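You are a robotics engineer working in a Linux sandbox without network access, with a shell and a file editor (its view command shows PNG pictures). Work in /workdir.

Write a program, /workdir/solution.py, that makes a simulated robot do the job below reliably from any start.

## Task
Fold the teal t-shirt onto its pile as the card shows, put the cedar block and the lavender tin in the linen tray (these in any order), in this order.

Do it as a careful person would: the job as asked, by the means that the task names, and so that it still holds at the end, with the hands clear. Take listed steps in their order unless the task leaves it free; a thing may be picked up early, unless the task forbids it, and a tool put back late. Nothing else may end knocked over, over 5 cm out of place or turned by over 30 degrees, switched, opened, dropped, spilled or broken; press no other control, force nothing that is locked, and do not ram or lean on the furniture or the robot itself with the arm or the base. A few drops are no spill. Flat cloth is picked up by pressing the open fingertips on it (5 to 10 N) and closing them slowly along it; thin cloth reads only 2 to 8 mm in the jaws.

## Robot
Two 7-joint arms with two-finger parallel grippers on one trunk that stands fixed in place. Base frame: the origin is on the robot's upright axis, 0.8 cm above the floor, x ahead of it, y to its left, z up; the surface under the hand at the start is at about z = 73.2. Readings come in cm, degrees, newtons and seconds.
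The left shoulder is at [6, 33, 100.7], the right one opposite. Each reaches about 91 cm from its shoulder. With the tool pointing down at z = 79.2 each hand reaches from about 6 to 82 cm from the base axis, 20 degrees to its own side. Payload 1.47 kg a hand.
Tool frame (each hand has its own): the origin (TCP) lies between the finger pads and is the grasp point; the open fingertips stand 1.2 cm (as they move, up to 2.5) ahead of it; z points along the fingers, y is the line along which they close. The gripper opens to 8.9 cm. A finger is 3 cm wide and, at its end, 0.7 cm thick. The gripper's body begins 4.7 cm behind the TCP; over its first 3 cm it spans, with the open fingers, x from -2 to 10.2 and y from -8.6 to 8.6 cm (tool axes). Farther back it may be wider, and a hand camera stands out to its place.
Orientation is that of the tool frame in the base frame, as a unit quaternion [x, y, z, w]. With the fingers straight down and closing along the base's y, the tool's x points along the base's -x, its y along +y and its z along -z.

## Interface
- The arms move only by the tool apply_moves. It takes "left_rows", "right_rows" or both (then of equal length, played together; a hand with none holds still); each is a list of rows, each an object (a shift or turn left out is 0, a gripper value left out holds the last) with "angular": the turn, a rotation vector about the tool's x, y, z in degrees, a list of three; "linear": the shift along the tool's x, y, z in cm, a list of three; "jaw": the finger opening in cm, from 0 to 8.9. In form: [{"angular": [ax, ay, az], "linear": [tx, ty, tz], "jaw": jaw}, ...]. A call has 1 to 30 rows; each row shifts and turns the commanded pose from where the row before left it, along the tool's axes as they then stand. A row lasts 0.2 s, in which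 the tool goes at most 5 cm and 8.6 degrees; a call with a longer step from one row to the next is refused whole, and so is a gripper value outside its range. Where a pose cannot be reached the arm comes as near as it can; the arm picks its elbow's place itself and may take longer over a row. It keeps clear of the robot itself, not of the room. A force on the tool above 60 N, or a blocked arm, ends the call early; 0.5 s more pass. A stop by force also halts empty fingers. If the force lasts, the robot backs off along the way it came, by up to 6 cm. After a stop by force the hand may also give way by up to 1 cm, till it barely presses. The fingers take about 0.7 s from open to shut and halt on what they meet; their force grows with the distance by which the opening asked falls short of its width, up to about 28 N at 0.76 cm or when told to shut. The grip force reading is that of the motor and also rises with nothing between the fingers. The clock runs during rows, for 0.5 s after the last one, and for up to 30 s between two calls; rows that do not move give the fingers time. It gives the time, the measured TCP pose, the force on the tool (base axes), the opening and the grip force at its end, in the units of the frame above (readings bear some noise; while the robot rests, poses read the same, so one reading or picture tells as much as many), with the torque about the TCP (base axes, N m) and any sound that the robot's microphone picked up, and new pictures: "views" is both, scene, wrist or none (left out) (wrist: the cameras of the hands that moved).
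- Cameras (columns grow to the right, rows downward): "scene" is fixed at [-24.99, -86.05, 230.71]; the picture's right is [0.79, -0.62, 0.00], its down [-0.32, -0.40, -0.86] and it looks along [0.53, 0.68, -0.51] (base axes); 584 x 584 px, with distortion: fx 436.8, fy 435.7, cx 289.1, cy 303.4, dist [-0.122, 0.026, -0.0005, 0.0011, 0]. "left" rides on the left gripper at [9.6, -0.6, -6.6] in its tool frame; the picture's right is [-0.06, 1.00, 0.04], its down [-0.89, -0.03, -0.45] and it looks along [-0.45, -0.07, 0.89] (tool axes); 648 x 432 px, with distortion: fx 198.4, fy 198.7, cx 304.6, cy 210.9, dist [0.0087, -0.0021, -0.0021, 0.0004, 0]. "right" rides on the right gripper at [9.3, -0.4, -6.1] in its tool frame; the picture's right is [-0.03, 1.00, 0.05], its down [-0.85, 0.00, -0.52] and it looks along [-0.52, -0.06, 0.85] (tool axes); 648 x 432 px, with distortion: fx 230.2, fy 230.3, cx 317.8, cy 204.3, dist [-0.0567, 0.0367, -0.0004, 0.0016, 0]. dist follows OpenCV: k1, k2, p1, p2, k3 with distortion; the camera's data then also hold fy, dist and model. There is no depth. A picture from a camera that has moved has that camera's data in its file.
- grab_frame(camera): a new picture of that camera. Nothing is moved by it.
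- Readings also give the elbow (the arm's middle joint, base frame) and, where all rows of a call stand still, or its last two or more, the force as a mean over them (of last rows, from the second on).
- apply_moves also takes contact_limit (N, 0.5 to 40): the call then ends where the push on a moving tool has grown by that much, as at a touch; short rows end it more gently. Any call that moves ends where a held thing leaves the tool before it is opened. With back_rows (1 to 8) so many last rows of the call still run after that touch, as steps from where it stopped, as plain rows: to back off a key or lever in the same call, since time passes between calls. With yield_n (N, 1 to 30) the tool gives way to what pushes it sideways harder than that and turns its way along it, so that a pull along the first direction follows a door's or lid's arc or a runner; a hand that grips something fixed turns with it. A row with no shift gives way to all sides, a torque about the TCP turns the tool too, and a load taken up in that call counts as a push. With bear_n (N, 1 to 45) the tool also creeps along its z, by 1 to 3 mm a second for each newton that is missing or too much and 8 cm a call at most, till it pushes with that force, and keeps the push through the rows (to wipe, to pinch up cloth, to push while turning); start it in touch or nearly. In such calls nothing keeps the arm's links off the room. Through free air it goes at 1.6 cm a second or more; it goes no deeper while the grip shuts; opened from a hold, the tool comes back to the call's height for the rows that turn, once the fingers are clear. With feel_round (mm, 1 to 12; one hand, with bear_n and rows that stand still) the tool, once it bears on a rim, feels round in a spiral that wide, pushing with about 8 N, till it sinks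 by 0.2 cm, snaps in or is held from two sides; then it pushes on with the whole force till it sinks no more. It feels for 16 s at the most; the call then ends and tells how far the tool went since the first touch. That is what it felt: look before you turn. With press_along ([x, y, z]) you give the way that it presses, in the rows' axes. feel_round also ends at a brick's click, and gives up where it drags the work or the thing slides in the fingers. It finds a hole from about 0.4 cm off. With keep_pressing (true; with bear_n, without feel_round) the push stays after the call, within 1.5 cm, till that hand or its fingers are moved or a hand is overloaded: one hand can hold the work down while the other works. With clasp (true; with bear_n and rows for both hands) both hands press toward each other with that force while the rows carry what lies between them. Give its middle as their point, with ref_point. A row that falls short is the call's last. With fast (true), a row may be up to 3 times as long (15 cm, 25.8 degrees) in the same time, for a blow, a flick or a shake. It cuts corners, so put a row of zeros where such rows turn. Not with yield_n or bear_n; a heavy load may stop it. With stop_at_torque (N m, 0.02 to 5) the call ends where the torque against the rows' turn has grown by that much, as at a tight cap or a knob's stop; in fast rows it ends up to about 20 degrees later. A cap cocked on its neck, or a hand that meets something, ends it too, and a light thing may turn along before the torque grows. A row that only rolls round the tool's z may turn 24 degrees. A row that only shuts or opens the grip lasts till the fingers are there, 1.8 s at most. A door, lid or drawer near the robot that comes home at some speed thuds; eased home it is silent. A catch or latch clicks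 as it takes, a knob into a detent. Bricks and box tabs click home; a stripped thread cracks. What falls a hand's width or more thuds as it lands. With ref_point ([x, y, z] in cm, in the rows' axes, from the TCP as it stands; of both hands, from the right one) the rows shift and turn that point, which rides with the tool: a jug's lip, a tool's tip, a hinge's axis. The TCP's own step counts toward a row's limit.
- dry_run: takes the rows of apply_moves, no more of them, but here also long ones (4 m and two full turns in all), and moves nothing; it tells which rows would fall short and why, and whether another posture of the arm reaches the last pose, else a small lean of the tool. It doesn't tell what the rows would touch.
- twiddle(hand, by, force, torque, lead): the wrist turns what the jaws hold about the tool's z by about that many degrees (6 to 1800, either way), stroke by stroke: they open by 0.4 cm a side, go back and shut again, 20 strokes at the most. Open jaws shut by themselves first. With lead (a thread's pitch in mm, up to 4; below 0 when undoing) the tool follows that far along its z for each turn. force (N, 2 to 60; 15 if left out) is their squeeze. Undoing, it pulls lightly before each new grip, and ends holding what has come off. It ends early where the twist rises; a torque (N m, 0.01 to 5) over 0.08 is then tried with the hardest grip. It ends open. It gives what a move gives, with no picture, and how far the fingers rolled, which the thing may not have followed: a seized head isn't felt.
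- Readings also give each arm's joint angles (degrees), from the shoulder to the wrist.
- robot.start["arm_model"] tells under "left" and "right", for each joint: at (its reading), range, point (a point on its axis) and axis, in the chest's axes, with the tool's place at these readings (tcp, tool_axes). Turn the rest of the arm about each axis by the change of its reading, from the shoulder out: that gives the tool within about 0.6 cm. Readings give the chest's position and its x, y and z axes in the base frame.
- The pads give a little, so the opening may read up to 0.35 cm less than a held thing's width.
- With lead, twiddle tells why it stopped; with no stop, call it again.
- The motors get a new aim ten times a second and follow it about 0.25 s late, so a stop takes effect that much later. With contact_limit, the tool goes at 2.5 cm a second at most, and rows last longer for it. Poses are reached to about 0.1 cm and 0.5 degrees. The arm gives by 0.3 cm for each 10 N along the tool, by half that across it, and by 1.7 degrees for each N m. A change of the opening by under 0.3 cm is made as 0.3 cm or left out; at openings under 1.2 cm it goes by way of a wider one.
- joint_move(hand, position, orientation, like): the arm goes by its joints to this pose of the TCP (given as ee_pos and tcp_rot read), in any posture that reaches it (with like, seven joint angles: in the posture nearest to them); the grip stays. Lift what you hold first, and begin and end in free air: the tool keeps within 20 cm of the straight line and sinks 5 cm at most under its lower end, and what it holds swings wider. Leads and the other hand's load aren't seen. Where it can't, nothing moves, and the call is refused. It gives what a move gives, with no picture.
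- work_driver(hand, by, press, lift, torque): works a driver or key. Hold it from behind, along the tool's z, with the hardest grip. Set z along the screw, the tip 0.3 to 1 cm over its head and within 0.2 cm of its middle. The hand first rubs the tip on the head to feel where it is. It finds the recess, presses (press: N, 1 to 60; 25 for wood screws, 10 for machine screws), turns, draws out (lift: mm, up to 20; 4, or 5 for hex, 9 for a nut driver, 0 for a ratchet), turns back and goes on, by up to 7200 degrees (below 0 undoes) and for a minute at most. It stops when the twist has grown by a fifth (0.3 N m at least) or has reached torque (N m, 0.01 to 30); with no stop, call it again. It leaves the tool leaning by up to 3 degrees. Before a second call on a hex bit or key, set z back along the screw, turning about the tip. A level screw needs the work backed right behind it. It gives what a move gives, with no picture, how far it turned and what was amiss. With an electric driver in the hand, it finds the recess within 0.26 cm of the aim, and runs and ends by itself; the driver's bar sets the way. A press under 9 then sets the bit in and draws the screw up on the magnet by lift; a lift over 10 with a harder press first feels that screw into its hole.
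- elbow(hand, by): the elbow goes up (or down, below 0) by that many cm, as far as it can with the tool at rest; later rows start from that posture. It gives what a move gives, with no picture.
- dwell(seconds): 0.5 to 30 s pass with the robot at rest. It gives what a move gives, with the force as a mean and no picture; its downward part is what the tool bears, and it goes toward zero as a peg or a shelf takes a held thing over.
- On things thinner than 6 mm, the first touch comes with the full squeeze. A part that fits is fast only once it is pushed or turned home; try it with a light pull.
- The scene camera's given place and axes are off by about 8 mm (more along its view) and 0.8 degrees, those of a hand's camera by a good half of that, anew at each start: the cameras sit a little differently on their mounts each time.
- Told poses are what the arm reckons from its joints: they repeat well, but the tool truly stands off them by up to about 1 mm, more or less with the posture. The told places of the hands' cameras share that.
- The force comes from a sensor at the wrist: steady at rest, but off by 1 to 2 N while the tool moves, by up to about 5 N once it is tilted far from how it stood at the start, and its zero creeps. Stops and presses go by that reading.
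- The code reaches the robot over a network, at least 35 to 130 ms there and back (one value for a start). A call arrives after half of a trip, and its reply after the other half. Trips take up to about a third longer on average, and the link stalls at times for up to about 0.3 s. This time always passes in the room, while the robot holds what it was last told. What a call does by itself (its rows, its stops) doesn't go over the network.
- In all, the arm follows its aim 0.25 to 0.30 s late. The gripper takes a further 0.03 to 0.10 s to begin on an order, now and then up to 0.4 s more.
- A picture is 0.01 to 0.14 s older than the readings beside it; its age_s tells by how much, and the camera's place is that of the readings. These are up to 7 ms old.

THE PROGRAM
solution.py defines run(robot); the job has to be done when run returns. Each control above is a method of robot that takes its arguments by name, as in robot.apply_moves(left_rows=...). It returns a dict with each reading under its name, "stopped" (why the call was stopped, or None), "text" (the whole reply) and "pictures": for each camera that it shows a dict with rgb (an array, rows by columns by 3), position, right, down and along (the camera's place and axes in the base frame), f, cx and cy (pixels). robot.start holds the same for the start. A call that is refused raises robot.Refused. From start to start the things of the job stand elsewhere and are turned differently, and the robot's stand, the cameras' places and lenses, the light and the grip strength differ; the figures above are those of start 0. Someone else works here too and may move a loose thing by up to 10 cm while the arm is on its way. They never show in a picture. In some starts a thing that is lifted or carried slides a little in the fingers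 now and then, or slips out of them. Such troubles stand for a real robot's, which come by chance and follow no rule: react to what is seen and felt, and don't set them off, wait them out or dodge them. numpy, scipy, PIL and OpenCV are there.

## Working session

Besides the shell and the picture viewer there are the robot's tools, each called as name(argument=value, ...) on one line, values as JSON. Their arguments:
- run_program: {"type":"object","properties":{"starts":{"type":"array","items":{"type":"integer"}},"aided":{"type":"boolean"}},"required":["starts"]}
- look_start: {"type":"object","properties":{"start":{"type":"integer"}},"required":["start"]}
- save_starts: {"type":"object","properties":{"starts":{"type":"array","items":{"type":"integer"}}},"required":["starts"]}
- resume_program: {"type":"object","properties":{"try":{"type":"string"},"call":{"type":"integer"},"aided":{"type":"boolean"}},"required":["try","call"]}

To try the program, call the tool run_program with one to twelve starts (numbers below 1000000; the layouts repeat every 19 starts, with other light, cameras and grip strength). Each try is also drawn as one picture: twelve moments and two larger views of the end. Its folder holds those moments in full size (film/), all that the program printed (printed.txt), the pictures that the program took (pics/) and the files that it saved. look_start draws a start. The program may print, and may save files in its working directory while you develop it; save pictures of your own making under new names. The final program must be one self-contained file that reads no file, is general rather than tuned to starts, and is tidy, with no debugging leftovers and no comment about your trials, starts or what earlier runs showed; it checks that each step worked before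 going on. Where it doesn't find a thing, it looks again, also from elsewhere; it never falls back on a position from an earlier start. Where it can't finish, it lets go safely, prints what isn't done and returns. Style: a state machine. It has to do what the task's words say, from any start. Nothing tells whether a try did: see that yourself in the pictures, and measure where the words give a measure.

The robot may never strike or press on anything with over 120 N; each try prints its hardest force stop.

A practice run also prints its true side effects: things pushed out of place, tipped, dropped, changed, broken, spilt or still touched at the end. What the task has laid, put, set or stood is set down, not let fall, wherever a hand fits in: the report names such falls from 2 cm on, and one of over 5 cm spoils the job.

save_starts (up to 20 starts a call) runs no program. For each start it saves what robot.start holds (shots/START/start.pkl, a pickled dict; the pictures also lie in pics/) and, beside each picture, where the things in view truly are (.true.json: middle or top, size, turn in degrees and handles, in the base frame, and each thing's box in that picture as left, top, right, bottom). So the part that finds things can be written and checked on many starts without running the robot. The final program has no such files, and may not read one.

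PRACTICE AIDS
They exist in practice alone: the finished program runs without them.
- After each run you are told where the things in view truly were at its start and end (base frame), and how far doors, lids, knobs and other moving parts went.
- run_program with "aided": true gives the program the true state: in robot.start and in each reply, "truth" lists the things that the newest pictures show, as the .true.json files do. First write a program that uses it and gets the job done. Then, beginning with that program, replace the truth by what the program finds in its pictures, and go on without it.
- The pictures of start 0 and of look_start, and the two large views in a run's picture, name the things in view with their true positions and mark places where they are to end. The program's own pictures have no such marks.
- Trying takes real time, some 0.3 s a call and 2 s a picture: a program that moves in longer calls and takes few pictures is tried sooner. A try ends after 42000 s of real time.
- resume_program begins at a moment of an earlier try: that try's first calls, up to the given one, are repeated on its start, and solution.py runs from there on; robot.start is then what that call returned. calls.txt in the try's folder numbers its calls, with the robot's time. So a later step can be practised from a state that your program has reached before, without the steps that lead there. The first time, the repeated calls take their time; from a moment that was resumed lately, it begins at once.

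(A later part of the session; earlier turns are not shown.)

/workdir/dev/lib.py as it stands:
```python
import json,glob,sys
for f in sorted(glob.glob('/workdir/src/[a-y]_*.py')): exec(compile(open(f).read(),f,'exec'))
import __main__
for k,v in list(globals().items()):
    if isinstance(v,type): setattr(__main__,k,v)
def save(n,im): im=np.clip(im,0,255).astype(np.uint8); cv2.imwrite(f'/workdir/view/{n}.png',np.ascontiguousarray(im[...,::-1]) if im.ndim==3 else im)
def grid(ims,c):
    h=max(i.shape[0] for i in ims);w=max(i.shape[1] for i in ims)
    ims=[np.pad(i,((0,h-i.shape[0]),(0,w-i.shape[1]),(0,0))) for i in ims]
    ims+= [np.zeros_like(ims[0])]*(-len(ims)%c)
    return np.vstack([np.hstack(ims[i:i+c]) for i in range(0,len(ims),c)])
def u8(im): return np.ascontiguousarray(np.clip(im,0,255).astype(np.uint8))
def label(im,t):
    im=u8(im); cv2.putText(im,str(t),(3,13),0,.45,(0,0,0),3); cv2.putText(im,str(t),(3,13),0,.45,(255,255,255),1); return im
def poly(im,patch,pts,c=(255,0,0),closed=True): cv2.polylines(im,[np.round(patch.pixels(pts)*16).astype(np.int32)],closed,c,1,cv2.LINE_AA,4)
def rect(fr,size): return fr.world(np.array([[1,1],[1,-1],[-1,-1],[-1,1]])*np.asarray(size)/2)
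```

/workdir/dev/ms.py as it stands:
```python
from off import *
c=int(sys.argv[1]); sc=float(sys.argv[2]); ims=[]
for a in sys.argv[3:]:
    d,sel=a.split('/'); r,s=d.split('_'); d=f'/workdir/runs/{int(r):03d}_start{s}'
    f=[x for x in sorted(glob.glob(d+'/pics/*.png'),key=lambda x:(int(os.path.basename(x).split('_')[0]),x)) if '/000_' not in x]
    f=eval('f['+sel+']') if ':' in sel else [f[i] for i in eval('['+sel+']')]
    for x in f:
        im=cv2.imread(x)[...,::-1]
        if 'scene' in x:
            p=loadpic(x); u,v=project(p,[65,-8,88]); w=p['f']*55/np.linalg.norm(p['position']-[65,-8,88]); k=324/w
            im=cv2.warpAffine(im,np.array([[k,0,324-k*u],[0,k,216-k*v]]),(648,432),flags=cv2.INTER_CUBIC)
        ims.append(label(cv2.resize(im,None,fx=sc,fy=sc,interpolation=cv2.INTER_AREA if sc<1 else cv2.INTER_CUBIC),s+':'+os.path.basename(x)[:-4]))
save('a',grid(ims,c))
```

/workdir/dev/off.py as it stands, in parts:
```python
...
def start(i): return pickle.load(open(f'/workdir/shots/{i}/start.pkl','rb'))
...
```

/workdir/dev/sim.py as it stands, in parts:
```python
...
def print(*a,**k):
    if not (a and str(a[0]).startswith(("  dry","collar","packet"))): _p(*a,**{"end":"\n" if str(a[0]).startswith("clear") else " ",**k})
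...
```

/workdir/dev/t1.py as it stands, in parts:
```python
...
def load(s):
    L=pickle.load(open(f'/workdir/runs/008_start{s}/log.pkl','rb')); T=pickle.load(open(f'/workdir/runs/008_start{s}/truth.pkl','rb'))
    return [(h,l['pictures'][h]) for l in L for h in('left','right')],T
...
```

View /workdir/view/a.png

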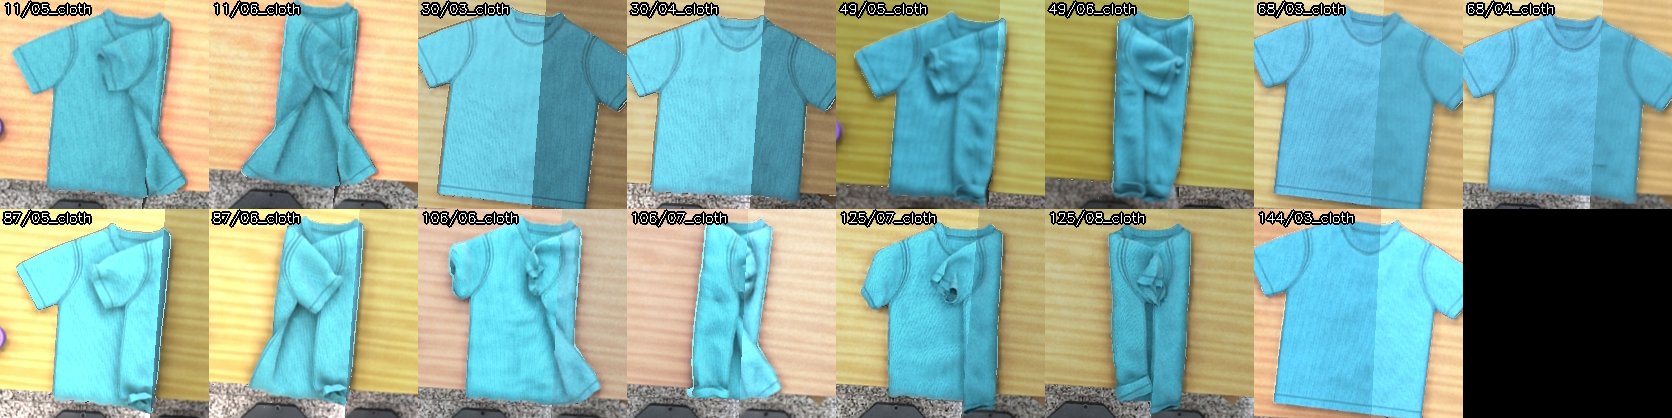

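```bash
cd /workdir/dev; cat z14.py; cat sim.py s1.py
```

```text
def rolled(axes, about, degrees):
    return Rotation.from_rotvec(at(about, 0) * degrees, degrees=True).as_matrix() @ axes

VAR = dict(over=3.0, pitch=25, lean=0, bite=2.7, endp=120, mode='edge', layp=45, w=6.0, pre=None)
VAR.update({11: {}, 30: dict(lean=35, mode='pinch'), 49: dict(over=2.5, bite=2.0, endp=105, layp=35), 68: dict(over=3.5, pitch=15, lean=50, bite=2.0, mode='pinch', layp=35),
            87: dict(pitch=35, endp=130, w=6.4, bite=1.6), 106: dict(pre='hem', mode='pinch'), 125: dict(pre='hemedge'), 144: dict(pre='flip')}.get(START, {}))


class Dev(Job):
    def truth(self, r):
        for t in r.get('truth', []):
            if 'teal' in t['name']: print('  TRUE top', round(t['top_z'] - self.z, 1), 'own', self.work.local(np.array(t['own_corners'])).round(1).tolist(), 'neck', self.work.local(t['neck']))

    def look_at_cloth(self):
        for hand in sorted(HANDS, key=lambda h: -self.arms.tip(h)[0]):
            if np.abs(self.arms.joints(hand)[[0, 2, 4, 6]]).max() > 75:
                self.arms.swing(hand, self.parked(hand))
        cloth = Job.look_at_cloth(self)
        self.truth(self.robot.dry_run(left_rows=[{}]))
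        return cloth

    def first(self):
        self.cloth = self.look_at_cloth()
        self.lie, misfit = fit_lie(self.cloth, False)
        print('misfit', round(misfit, 2), self.work.local(self.lie.frame.origin), round(wrap(self.lie.frame.yaw - self.work.yaw), 1))

    def draw(self):
        shirt, goal = self.lie.frame, Frame(self.work.world([-VAR['over'], self.work.local(self.lie.frame.origin)[1] + 1]), self.work.yaw)
        grips = {}
        for hand in HANDS:
            place = shirt.world([6, 9 * SIDE[hand]])
            grips[hand] = Grip(place, aim(self.work.yaw - 15 * SIDE[hand], 0), np.zeros(2))
        self.arms.move(*self.approach(grips, 3.0))
        z = {hand: self.arms.tip(hand)[2] for hand in HANDS}
        self.arms.move(Leg({}, rows=3), Leg({hand: Goal(at(goal.world([6, 9.1 * SIDE[hand]]), z[hand])) for hand in HANDS}, step=1.0), bear_n=3)
        self.arms.move(Leg({hand: Goal(at(self.arms.tip(hand), self.z + 6)) for hand in HANDS}))
        self.first()

    def edge_approach(self, hand, left, axes):
        tip = self.spot(-0.5, left, 0.3)
        low = tip - 0.8 * UP
        return [Leg({hand: Goal(low - 5 * at(self.work.ahead, 0) + 8 * UP, axes, 7.0)}), Leg({hand: Goal(low - 3.5 * at(self.work.ahead, 0))}), Leg({hand: Goal(low)}, rows=2),
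                Leg({hand: Goal(tip, None, 0.0)}, rows=5, ramp=True)]

    def ready(self, hand, left, side):
        tip = self.spot(0, left, 17)
        inward = -SIDE[hand]
        goal = Goal(tip, level(self.work.yaw, VAR['pitch'], side))
        self.arms.move(Leg({hand: Goal(tip, level(self.work.yaw, 60, inward))}), Leg({hand: Goal(tip - 5 * UP, level(self.work.yaw, VAR['pitch'], inward))}),
                       *[Leg({hand: Goal(None, level(self.work.yaw, VAR['pitch'], inward * k))}) for k in (2, 3) if side != inward])

    def fold_sides(self):
        shirt = self.lie.frame
        for side, rest in ((-1, 1.0), (1, 1.3)):
            out, line = side * shirt.left, shirt.world(np.array([(0, VAR['w']), (33.4, 7.8)]) * [1, side])
            cuff = self.cloth.corner(shirt.world(CUFF[0] * [1, side]), out)
            rim = self.cloth.edge(shirt.world([5, 0]), out)
            start = self.work.local(rim)[1] - side * 1.7
            hinge = self.work.local(line[0])[1] + 0.4 * side
            near = "right" if self.spot(0, hinge, 0)[1] > 0 else "left"
            far = OTHER[near]
            place = cuff - VAR['bite'] * out - 0.9 * shirt.ahead
            target = mirrored(place, line) + 0.5 * out
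            self.arms.move(Leg({far: self.parked(far)}))
            self.ready(near, start, -side)
            axes = level(self.work.yaw, VAR['pitch'], -side)
            for lean, skew in ((VAR['lean'], 6), (VAR['lean'] / 2, 6), (0, 12), (0, 25), (0, 40)):
                grip = Grip(place, grip_axes(far, at(place, self.z), bearing(out) - skew / 2 * SIDE[far]), out)
                end = Grip(target, leaning(grip_axes(far, at(target, self.z), bearing(out) - skew * SIDE[far], lean / 2), bearing(out), lean), -out)
                arc = self.arc({far: grip}, {far: end}, rest + lean / 60)
                for leg, angle in zip(arc, np.linspace(0, np.pi, len(arc) + 1)[1:]):
                    leg.goals[near] = Goal(self.spot(-0.5, hinge + (start - hinge) * np.cos(angle), 0.3 + rest * angle / np.pi + 0.9 * abs(start - hinge) * np.sin(angle)),
                                           axes @ turn("z", side * np.degrees(angle)), 0.0)
                if self.arms.can_move(*self.edge_approach(near, start, axes), *self.approach({far: grip}), *arc): break
            print('side', side, 'near', near, 'lean', lean, skew)
            self.arms.move(*self.edge_approach(near, start, axes)[:3], views='wrist')
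            self.arms.move(self.edge_approach(near, start, axes)[3])
            if not self.pinch({far: grip}): print('MISS cuff')
            self.arms.move(*arc, views='wrist')
            tip = self.arms.tip(near)
            legs = self.letting_go({far: end}, {far: self.arms.tip(far)})
            legs[0].goals[near] = Goal(tip + 0.3 * UP, None, 2.0)
            legs[1].goals[near] = Goal(tip + at(-3.5 * self.work.ahead, 0.3))
            legs[2].goals[near] = Goal(tip + at(-4 * self.work.ahead, 7))
            self.arms.move(*legs, Leg({far: self.parked(far), near: Goal(tip + 17 * UP)}))
            self.cloth = self.look_at_cloth()

    def fold_hem(self):
        cloth = self.cloth; pts = self.work.local(cloth.points)
        left = pts[(pts[:, 0] > 0) & (pts[:, 0] < 3), 1].mean(); top = pts[:, 0].max(); left_top = pts[pts[:, 0] > top - 8, 1].mean()
        hand = "right" if self.spot(0, left, 0)[1] > 0 else "left"; eye = OTHER[hand]; side = -SIDE[hand]
        self.arms.move(Leg({eye: camera_at(self.spot(20, left + 30 * SIDE[eye], 32), -30 * SIDE[eye], 35)}))
        self.ready(hand, left, side)
        ax = lambda p: level(self.work.yaw, p, side)
        self.arms.move(*self.edge_approach(hand, left, ax(VAR['pitch']))[:3], views='wrist')
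        self.arms.move(self.edge_approach(hand, left, ax(VAR['pitch']))[3])
        crease = -3.0 if VAR['mode'] == 'edge' else 3.0
        pull = top - (17.5 + crease)
        self.arms.move(Leg({hand: Goal(self.spot(-1.5, left, 4), ax(55))}, step=2), Leg({hand: Goal(self.spot(-0.5 - pull + 4.2, left, 10), ax(85))}, step=2), Leg({}), views='both')
        v = self.view(eye); keep('pull', ([v], self.work, self.z, None))
        top = self.work.local(Cloth([v], self.table, self.z + 0.5).points)[:, 0].max(); print('collar at', round(top, 1), 'wanted', 17.5 + crease)
        a0 = self.work.local(self.arms.tip(hand))[0]; a1 = top - 1.5 - (VAR['over'] - 0.5) - 0.7; c = top - 17.5
        path = [(c - 2, 12.5, 95), (c + 4, 12, 105), (c + 9, 9, 115), (a1 - 0.7, 5.5, 130), (a1, 3.0, 130)]
        self.arms.move(*[Leg({hand: Goal(self.spot(a, left + (left_top - left) * (i + 1) / 5, h), ax(min(p, VAR['endp'])))}, step=2.5) for i, (a, h, p) in enumerate(path)], views='both')
        self.view(eye)
        tip = self.arms.tip(hand)
        self.arms.move(Leg({hand: Goal(tip + at(1.2 * self.work.ahead, 0.2), None, 3.0)}, rows=3, ramp=True), Leg({hand: Goal(tip + at(6 * self.work.ahead, 0))}, step=2), Leg({hand: Goal(tip + at(6 * self.work.ahead, 8), ax(90))}))
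        self.cloth = self.look_at_cloth()

    def stack(self):
        cloth, pile, hand = self.cloth, self.pile.frame, "right"; pts = self.work.local(cloth.points)
        crease, top, left = pts[:, 0].min(), pts[:, 0].max(), pts[:, 1].mean(); yaw = self.work.yaw
        print('packet', np.ptp(pts, axis=0), 'crease', round(crease, 1))
        self.arms.move(Leg({"left": self.parked("left")}))
        if VAR['mode'] == 'edge' and crease < -1.5:
            self.ready(hand, left, -1)
            self.arms.move(*self.edge_approach(hand, left, level(yaw, VAR['pitch'], -1)), views='wrist')
            held = -crease - 0.5
            self.arms.move(Leg({hand: Goal(self.spot(1, left, 7), level(yaw, 45, -1))}, step=2.5), Leg({hand: Goal(self.spot(7, left, 18), level(yaw - 10, 60, -1))}, step=2.5), views='both')
            self.arms.move(Leg({hand: Goal(self.spot(10, left - 5, 25), level(yaw - 70, 80, -1))}))
        else:
            place = self.work.world([crease + 2.7, left]); held = 1.8
            self.arms.move(Leg({hand: Goal(at(place, self.z + 12), level(yaw, 90, -1))}))
            if not self.pinch({hand: Grip(place, level(yaw, 90, -1), -self.work.ahead)}, 5.0, 2.0): print('MISS crease')
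            self.arms.move(Leg({hand: Goal(at(place + 1 * self.work.ahead, self.z + 7))}, step=2.5), Leg({hand: Goal(at(place + 6 * self.work.ahead, self.z + 19))}, step=2.5), views='both')
            self.arms.move(Leg({hand: Goal(self.spot(10, left - 5, 25), aim(yaw, 0))}))
        front, H = self.pile.size[0] / 2, top - crease - held
        P = lambda a, h, p: Leg({hand: Goal(at(pile.world([a, 0]), self.pile.top + h), level(pile.yaw, p, 1))}, step=2.5)
        self.arms.move(Leg({hand: Goal(at(pile.world([front - 2, 0]), self.pile.top + H + 4), level(pile.yaw, 75, 1)),
                            "left": camera_at(self.spot(14, -4, 28), -80, 65)}), P(front - 0.5, H - 2, 65), views='both')
        end = front - H + 0.5
        self.arms.move(P(front - 6, H - 6, 60), P(end + 3, 4, VAR['layp']), P(end, 1.5, VAR['layp']), views='both'); self.view('left')
        tip = self.arms.tip(hand)
        self.arms.move(Leg({hand: Goal(tip + 0.6 * UP, None, 3.0)}, rows=3, ramp=True),
                       Leg({hand: Goal(tip + at(-5 * pile.ahead, 1.0))}, step=2), Leg({hand: Goal(tip + at(-5 * pile.ahead, 10), level(pile.yaw, 70, 1))}))
        self.view('left')
        views = self.look({"left": self.parked("left"), hand: camera_at(at(pile.world([-2, 0]), self.z + 32), pile.yaw)}, [hand])
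        keep('final', (views, self.work, self.pile.top + 1, None))
        self.truth(self.robot.dry_run(left_rows=[{}]))

    def hem_lay(self, edge):
        shirt = self.lie.frame
        if edge:
            self.draw(); shirt = self.lie.frame
        grips = {}
        for hand in HANDS:
            out = unit(-shirt.ahead + SIDE[hand] * shirt.left)
            place = shirt.world([4.5, 10.7 * SIDE[hand]]) if edge else self.cloth.corner(shirt.world([0, 13.3 * SIDE[hand]]), out) - 3 * out
            grips[hand] = Grip(place, aim(shirt.yaw + (0 if edge else 40) * SIDE[hand], 0), out)
        self.pinch(grips); span = length(grips['left'].place - grips['right'].place)
        def G(a, h, t): return Leg({hand: Goal(self.spot(a, SIDE[hand] * span / 2 + 2, h), leaning(grips[hand].axes, shirt.yaw - 20 * SIDE[hand], t)) for hand in HANDS}, step=4)
        self.arms.move(G(10, 18, 20), G(26, 36, 55), G(33, 36, 62), views='scene')
        self.arms.move(G(31, 31, 58), G(17, 15, 30), G(6, 3, 20), G(2, 0.8, 20))
        self.let_go({hand: grips[hand].out for hand in HANDS}, sweep=1.5)
        self.first()

    def flip(self):
        shirt = self.lie.frame; out = -shirt.left
        cuff = self.cloth.corner(shirt.world(CUFF[0] * [1, -1]), out); hem = self.cloth.corner(shirt.world([0, -13.3]), unit(out - shirt.ahead))
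        places = {'right': cuff - BITE * out - 0.9 * shirt.ahead, 'left': hem - BITE * out + 1.6 * shirt.ahead}
        ax = lambda h, p: grip_axes(h, p, bearing(out) - (20 if h == 'left' else 10) * SIDE[h], 45 if h == 'left' else 0)
        self.pinch({h: Grip(p, ax(h, at(p, self.z)), out) for h, p in places.items()})
        def G(l, h, ang):
            goals = {}
            for hand, p in places.items():
                a, r = shirt.local(p); r = -r - 10.6
                tip = at(shirt.world([a, l + r * np.cos(np.radians(ang))]), self.z + h + r * np.sin(np.radians(ang)))
                goals[hand] = Goal(tip, ax(hand, tip))
            return Leg(goals, step=4)
        self.arms.move(G(-8, 15, 120), G(-8, 32, 90), G(-21, 32, 90), views='scene')
        self.arms.move(G(-19, 27, 85), G(-5, 14, 60), G(8, 3, 20), G(11, 0.8, 0))
        self.let_go(dict.fromkeys(HANDS, -out))
        self.first()


def run(robot):
    import traceback
    j = Dev(robot)
    try:
        j.survey(); j.first()
        if VAR['pre'] == 'flip': j.flip()
        elif VAR['pre']: j.hem_lay(VAR['pre'] == 'hemedge')
        for step in (j.draw, j.fold_sides, j.fold_hem, j.stack):
            print('STATE', step.__name__); step()
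    except Exception as e:
        print('CRASH', traceback.format_exc(-3))
    print(' ' * 2500)
"""kinematic robot with min-norm IK, limits and a capsule model; synthetic cloth"""
from lib import *
exec(open('/workdir/dev/kin.py').read())
_s=pickle.load(open('/workdir/shots/0/start.pkl','rb'))
A={h:Arm(_s['arm_model'][h],_s['chest position'],_s['chest axes']) for h in HANDS}
Arms.show=lambda *a:None
def keep(*a): pass
_p=print
def print(*a,**k):
    if not (a and str(a[0]).startswith(("  dry","collar","packet"))): _p(*a,**{"end":"\n" if str(a[0]).startswith("clear") else " ",**k})
import lib; lib.print=print; lib.keep=keep
class R:
    class Refused(Exception): pass
    def __init__(s):
        s.Q={h:np.radians([15,-29,-2,140,-11,41,20.]) for h in HANDS}; s.P={h:[*A[h].fk(s.Q[h])[:2],8.9] for h in HANDS}; s.t=0; s.start=s.rep(); s.clear=99; s.wind=0; s.body=99
    def rep(s,stop=None,text=''):
        r=dict(time_s=s.t,stopped=stop,text='time_s\n'+text,pictures={})
        for h,(p,M,j) in s.P.items(): r.update({h+'_ee_pos':p.tolist(),h+'_tcp_rot':Rotation.from_matrix(M).as_quat().tolist(),h+'_finger_gap':max(j,.3),h+'_force':[0,0,0],h+'_joint angles':np.degrees(s.Q[h]),h+'_grasp_force':5})
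        return r
    def play(s,rows,real):
        for i in range(len(next(iter(rows.values())))):
            n=int(max(max(length(r[i].get('linear',[0]))/5.01,length(r[i].get('angular',[0]))/12) for r in rows.values()))+1; P0=dict(s.P)
            for f in np.arange(1,n+1)/n:
                for h,rr in rows.items():
                    r=rr[i]; p,M,j=P0[h]; p=p+M@(f*np.array(r.get('linear',[0,0,0]))); M=M@Rotation.from_rotvec(f*np.array(r.get('angular',[0,0,0])),degrees=True).as_matrix()
                    q,e,a=A[h].ik(p,M,s.Q[h],it=15); s.Q[h]=q; s.P[h]=[p,M,r.get('jaw',j)]
                    if e>.4 or a>3: s.P[h][:2]=A[h].fk(q)[:2]; return f'{h} row {i+1} short {e:.1f} {a:.0f} q{np.degrees(q).astype(int)}'
                c=clearance(A,s.Q)
                if real: s.clear=min(s.clear,c[0]); s.wind=max(s.wind,*[np.degrees(np.abs(q[[0,2,4,6]]).max()) for q in s.Q.values()]); s.body=min(s.body,*[trunk(A[h],s.Q[h]) for h in rows])
                if c[0]<float(os.environ.get('CL',1.5)): return f'row {i+1} the arm would meet the other arm {c[1:]}'
    def apply_moves(s,left_rows=None,right_rows=None,contact_limit=None,**k):
        rows={h:r for h,r in zip(HANDS,(left_rows,right_rows)) if r}; s.t+=.2*len(left_rows or right_rows)+.7
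        for rr in rows.values():
            for r in rr: assert len(rr)<=30 and length(r['linear'])<=5 and length(r['angular'])<=8.6,r
        m=s.play(rows,True)
        if m: print('   !',m,end=' ')
        return s.rep(None,'out of reach '+m if m else '')
    def dry_run(s,left_rows=None,right_rows=None):
        P,Q=dict(s.P),dict(s.Q); m=s.play({h:r for h,r in zip(HANDS,(left_rows,right_rows)) if r},False); s.P,s.Q=P,Q
        assert len(left_rows or right_rows)<=30
        return dict(text='fall short' if m else '')
    def joint_move(s,hand,position,orientation,like=None):
        M=Rotation.from_quat(orientation).as_matrix(); q,e,a=A[hand].ik(np.array(position),M,np.radians(like))
        if e>.3: raise s.Refused('no')
        s.Q[hand]=q; s.P[hand]=[np.array(position),M,s.P[hand][2]]; s.t+=2.5; return s.rep()
    def dwell(s,seconds): return s.rep()
class Paint:
    def __init__(s,f): s.f=f
    def top(s,patch,z): return np.where(s.f(patch.places)[...,None],np.float32([60,170,180]),np.float32([200,160,90]))
def box(fr,a,l): return lambda p:(fr.local(p)[...,0]>a[0])&(fr.local(p)[...,0]<a[1])&(np.abs(fr.local(p)[...,1])<l)
def make(cls,x,y,yaw):
    j=cls(R()); j.z=74.; j.work=Frame((x,y),yaw); j.table=Patch(j.work,(-5,48),(-52,60),3)
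    j.tray=Tray(Frame(j.work.world([17,-36]),yaw),np.array([29,23.])); j.pile=Pile(Frame(j.work.world([12,-36]),yaw),np.array([17.1,15.8]),78.4)
    j.view=lambda h:Paint(j.shape); return j
CASES=[(45,-10,-6),(50,-10,6),(45,0,7),(50,0,-7),(45,12,-5),(50,12,5)]
from sim import *
for name in sys.argv[1:]:
  for c in CASES:
    j=make(Job,*c); fr=Frame(j.work.world([7.5 if name=='draw' else 2.5,0]),c[2]); j.lie=Lie((*fr.origin,fr.yaw,0,99))
    if name[:6]=='spread' and name!='spread':
        sg=1 if name[-1]=='+' else -1; f0=Frame((0,0),c[2]+38*sg); o=j.work.world([31,-20*sg])-f0.world([0,-13.3*sg]); n=heading(142*sg); j.lie=Lie((*o,f0.yaw,142*sg,(np.array([0,-13.3*sg])-PATTERN_MIDDLE)@n))
    j.shape=lambda p:j.lie.depth(p)>0
    if name=='fold_hem': j.shape=box(fr,(0,35),7)
    if name=='stack': j.shape=box(fr,(0,17.5),7); j.packet=fr
    print(name,c,end=' ')
    try: j.cloth=j.look_at_cloth(); getattr(j,name.strip('+-'))(); j.look_at_cloth()
    except Hitch as e: print('HITCH',e,end=' ')
    print(f'clear {j.robot.clear:.0f} body {j.robot.body:.0f} wind {j.robot.wind:.0f} t {j.robot.t:.0f}')
```

```bash
cd /workdir/dev; python3 ms.py 4 0.7 15_87/-14:-10 15_49/-14:-10 15_49/-9,-6,-4,-2
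```

```text
(no output)
```

View /workdir/view/a.png

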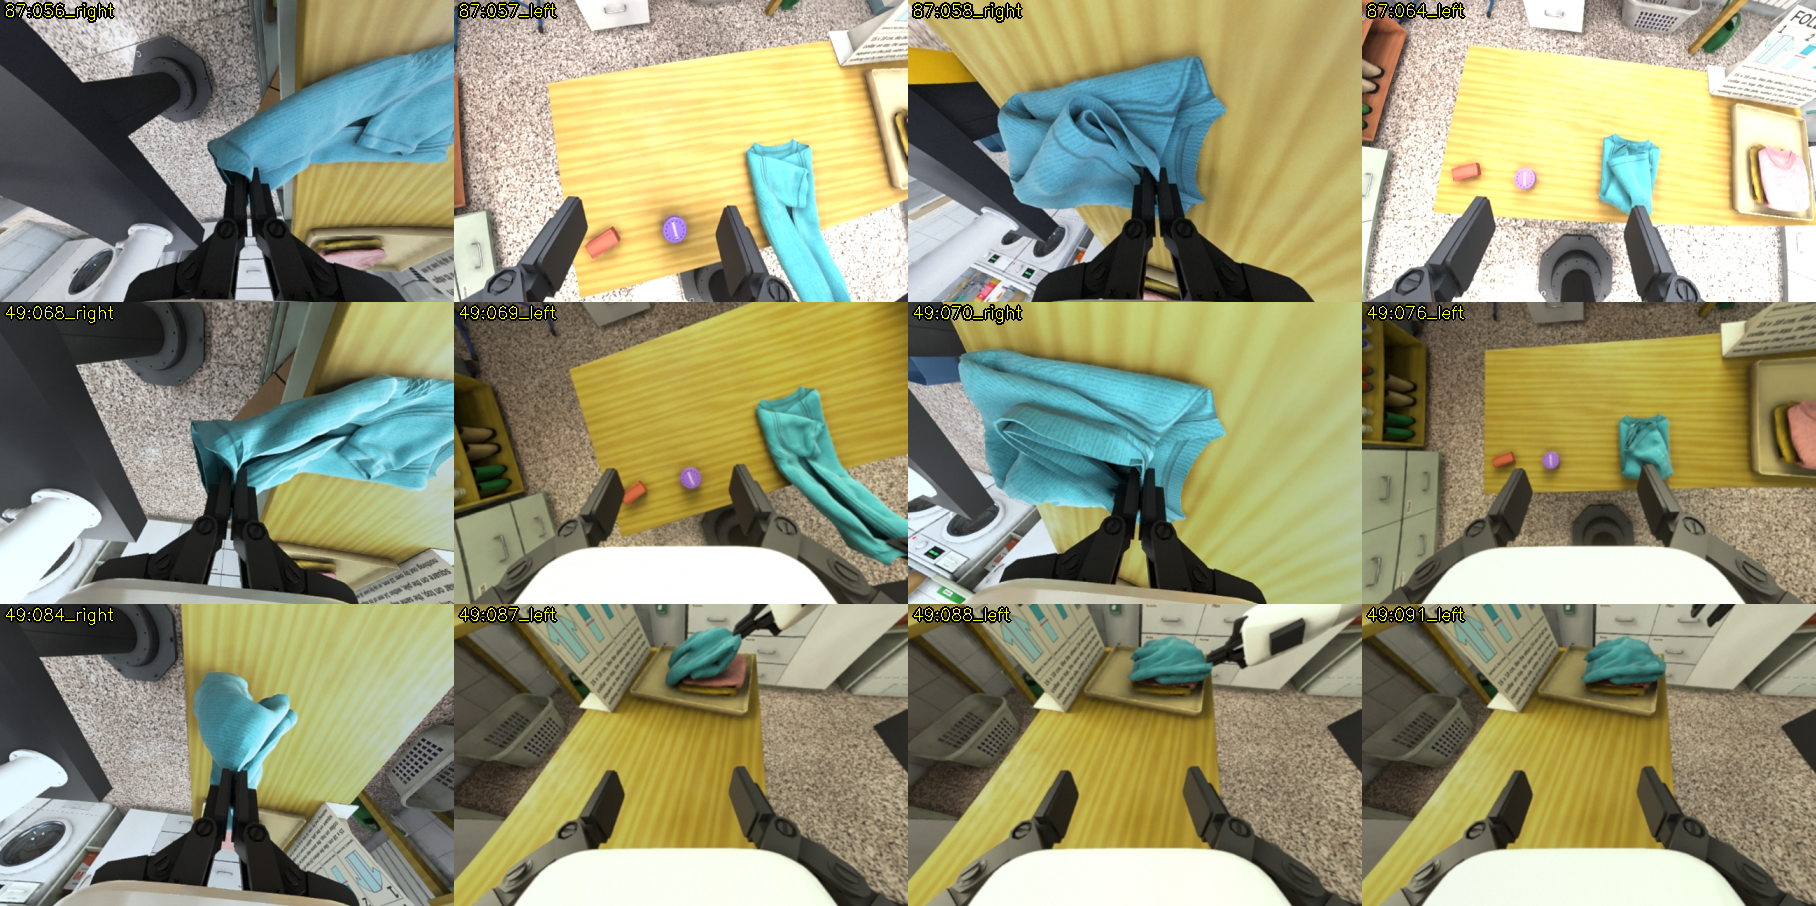

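```bash
cd /workdir; cp src/d_job.py dev/d_job15.py; cp src/z_dev.py dev/z15.py; cat dev/kin.py; cat dev/lib.py | head -30; python3 - <<'E'
import pickle
s=pickle.load(open('/workdir/shots/0/start.pkl','rb'))
for h in ('left','right'):
    m=s['arm_model'][h]
    print([j['range'] for j in m['joints']] if 'joints' in m else m)
E
```

```text
class Arm:
    def __init__(s,m,chest,axes):
        A=np.array(axes,float).T; c=np.array(chest,float)
        s.at=np.radians(m['at']); s.lim=np.radians(m['range'])
        s.pt=np.array(m['point'])@A.T+c; s.ax=np.array(m['axis'])@A.T; s.ax/=np.linalg.norm(s.ax,axis=1,keepdims=True)
        s.tcp=A@np.array(m['tcp'])+c; s.R=A@np.array(m['tool_axes']).T
    def fk(s,q):
        R=np.eye(3); t=np.zeros(3); P=[];Z=[]
        for i in range(7):
            P.append(R@s.pt[i]+t); Z.append(R@s.ax[i])
            Ri=cv2.Rodrigues(s.ax[i]*(q[i]-s.at[i]))[0]
            t=R@(s.pt[i]-Ri@s.pt[i])+t; R=R@Ri
        return R@s.tcp+t,R@s.R,np.array(P),np.array(Z)
    def ik(s,p,R,q0,rest=None,it=60):
        q=np.array(q0,float)
        for _ in range(it):
            x,M,P,Z=s.fk(q)
            e=np.r_[(p-x)/30,cv2.Rodrigues(R@M.T)[0].ravel()]
            J=np.vstack([np.cross(Z,x-P).T/30,Z.T])
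            Ji=J.T@np.linalg.inv(J@J.T+2e-3*np.eye(6))
            d=Ji@e
            if rest is not None: d+=(np.eye(7)-Ji@J)@(0.2*np.array([0,0,1,0,.3,0,0])*(rest-q))
            d*=min(1,0.4/max(np.abs(d).max(),1e-9))
            q=np.clip(q+d,s.lim[:,0]+.05,s.lim[:,1]-.05)
            if np.abs(d).max()<1e-3: break
        return q,np.linalg.norm(e[:3])*30,np.degrees(np.linalg.norm(e[3:]))
    def body(s,q):
        x,M,P,Z=s.fk(q); t=np.linspace(0,1,7)[:,None]; z=M[:,2]
        up=P[2]; fo=P[4]-Z[4]*np.sign(Z[4]@(P[4]-P[3]))*28
        segs=[(P[0],up,6),(up,P[3],6),(P[3],fo,5.5),(fo,P[4],5),(P[4],x-24.7*z,5),(x-24.7*z,x-9*z,4.5),(x-8*z,x-6*z+9*M[:,0],2.5),(x-5*z,x+1*z,2)]
        return np.vstack([a+(b-a)*t for a,b,r in segs]),np.repeat([r for a,b,r in segs],7)
def clearance(A,Q):
    (a,ra),(b,rb)=(A[h].body(Q[h]) for h in('left','right')); d=np.linalg.norm(a[:,None]-b,axis=-1)-ra[:,None]-rb; i,j=np.unravel_index(d.argmin(),d.shape); return d.min(),i//7,j//7
def trunk(arm,q):
    a,r=arm.body(q); return (np.hypot(np.hypot(a[14:,0],a[14:,1]),np.maximum(a[14:,2]-108,0))-r[14:]).min()
import json,glob,sys
for f in sorted(glob.glob('/workdir/src/[a-y]_*.py')): exec(compile(open(f).read(),f,'exec'))
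import __main__
for k,v in list(globals().items()):
    if isinstance(v,type): setattr(__main__,k,v)
def save(n,im): im=np.clip(im,0,255).astype(np.uint8); cv2.imwrite(f'/workdir/view/{n}.png',np.ascontiguousarray(im[...,::-1]) if im.ndim==3 else im)
def grid(ims,c):
    h=max(i.shape[0] for i in ims);w=max(i.shape[1] for i in ims)
    ims=[np.pad(i,((0,h-i.shape[0]),(0,w-i.shape[1]),(0,0))) for i in ims]
    ims+= [np.zeros_like(ims[0])]*(-len(ims)%c)
    return np.vstack([np.hstack(ims[i:i+c]) for i in range(0,len(ims),c)])
def u8(im): return np.ascontiguousarray(np.clip(im,0,255).astype(np.uint8))
def label(im,t):
    im=u8(im); cv2.putText(im,str(t),(3,13),0,.45,(0,0,0),3); cv2.putText(im,str(t),(3,13),0,.45,(255,255,255),1); return im
def poly(im,patch,pts,c=(255,0,0),closed=True): cv2.polylines(im,[np.round(patch.pixels(pts)*16).astype(np.int32)],closed,c,1,cv2.LINE_AA,4)
def rect(fr,size): return fr.world(np.array([[1,1],[1,-1],[-1,-1],[-1,1]])*np.asarray(size)/2)
{'at': [86.85, -42.46, -64.25, 127.26, -38.45, 77.53, -140.33], 'range': [[-175.0, 175.0], [-116.0, 118.0], [-175.0, 175.0], [-3.0, 181.0], [-175.0, 175.0], [-95.0, 178.0], [-175.0, 175.0]], 'point': [[6.0, 33.0, 0.0], [6.0, 33.0, 0.0], [4.91, 52.75, 21.62], [9.73, 51.33, 23.16], [39.57, 32.87, 21.78], [39.57, 32.87, 21.78], [45.44, 28.0, 12.1]], 'axis': [[0.0, 0.0, -1.0], [0.9985, 0.055, 0.0], [0.0371, -0.6741, -0.7377], [0.3972, 0.6874, -0.6081], [-0.7523, 0.6234, 0.2132], [0.6379, 0.7701, -0.0007], [-0.0017, 0.0022, 1.0]], 'slides': [False, False, False, False, False, False, False], 'tcp': [45.46, 27.96, -2.88], 'tool_axes': [[-1.0, -0.0006, -0.0016], [-0.0006, 1.0, -0.0022], [0.0017, -0.0022, -1.0]]}
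{'at': [-38.84, 32.22, 69.15, 95.83, -31.18, 73.99, -143.54], 'range': [[-175.0, 175.0], [-116.0, 118.0], [-175.0, 175.0], [-3.0, 181.0], [-175.0, 175.0], [-95.0, 178.0], [-175.0, 175.0]], 'point': [[6.0, -33.0, 0.0], [6.0, -33.0, 0.0], [18.17, -42.8, 24.79], [22.48, -39.97, 23.79], [52.84, -22.6, 20.75], [52.84, -22.6, 20.75], [58.97, -18.08, 11.06]], 'axis': [[0.0, 0.0, 1.0], [0.6272, 0.7789, 0.0], [0.4153, -0.3344, 0.846], [-0.3925, 0.7731, 0.4983], [0.7743, 0.5701, -0.2747], [-0.5928, 0.8053, 0.0005], [0.0005, 0.001, -1.0]], 'slides': [False, False, False, False, False, False, False], 'tcp': [58.98, -18.06, -3.92], 'tool_axes': [[-1.0, 0.0017, -0.0005], [0.0017, 1.0, 0.001], [0.0005, 0.001, -1.0]]}
```

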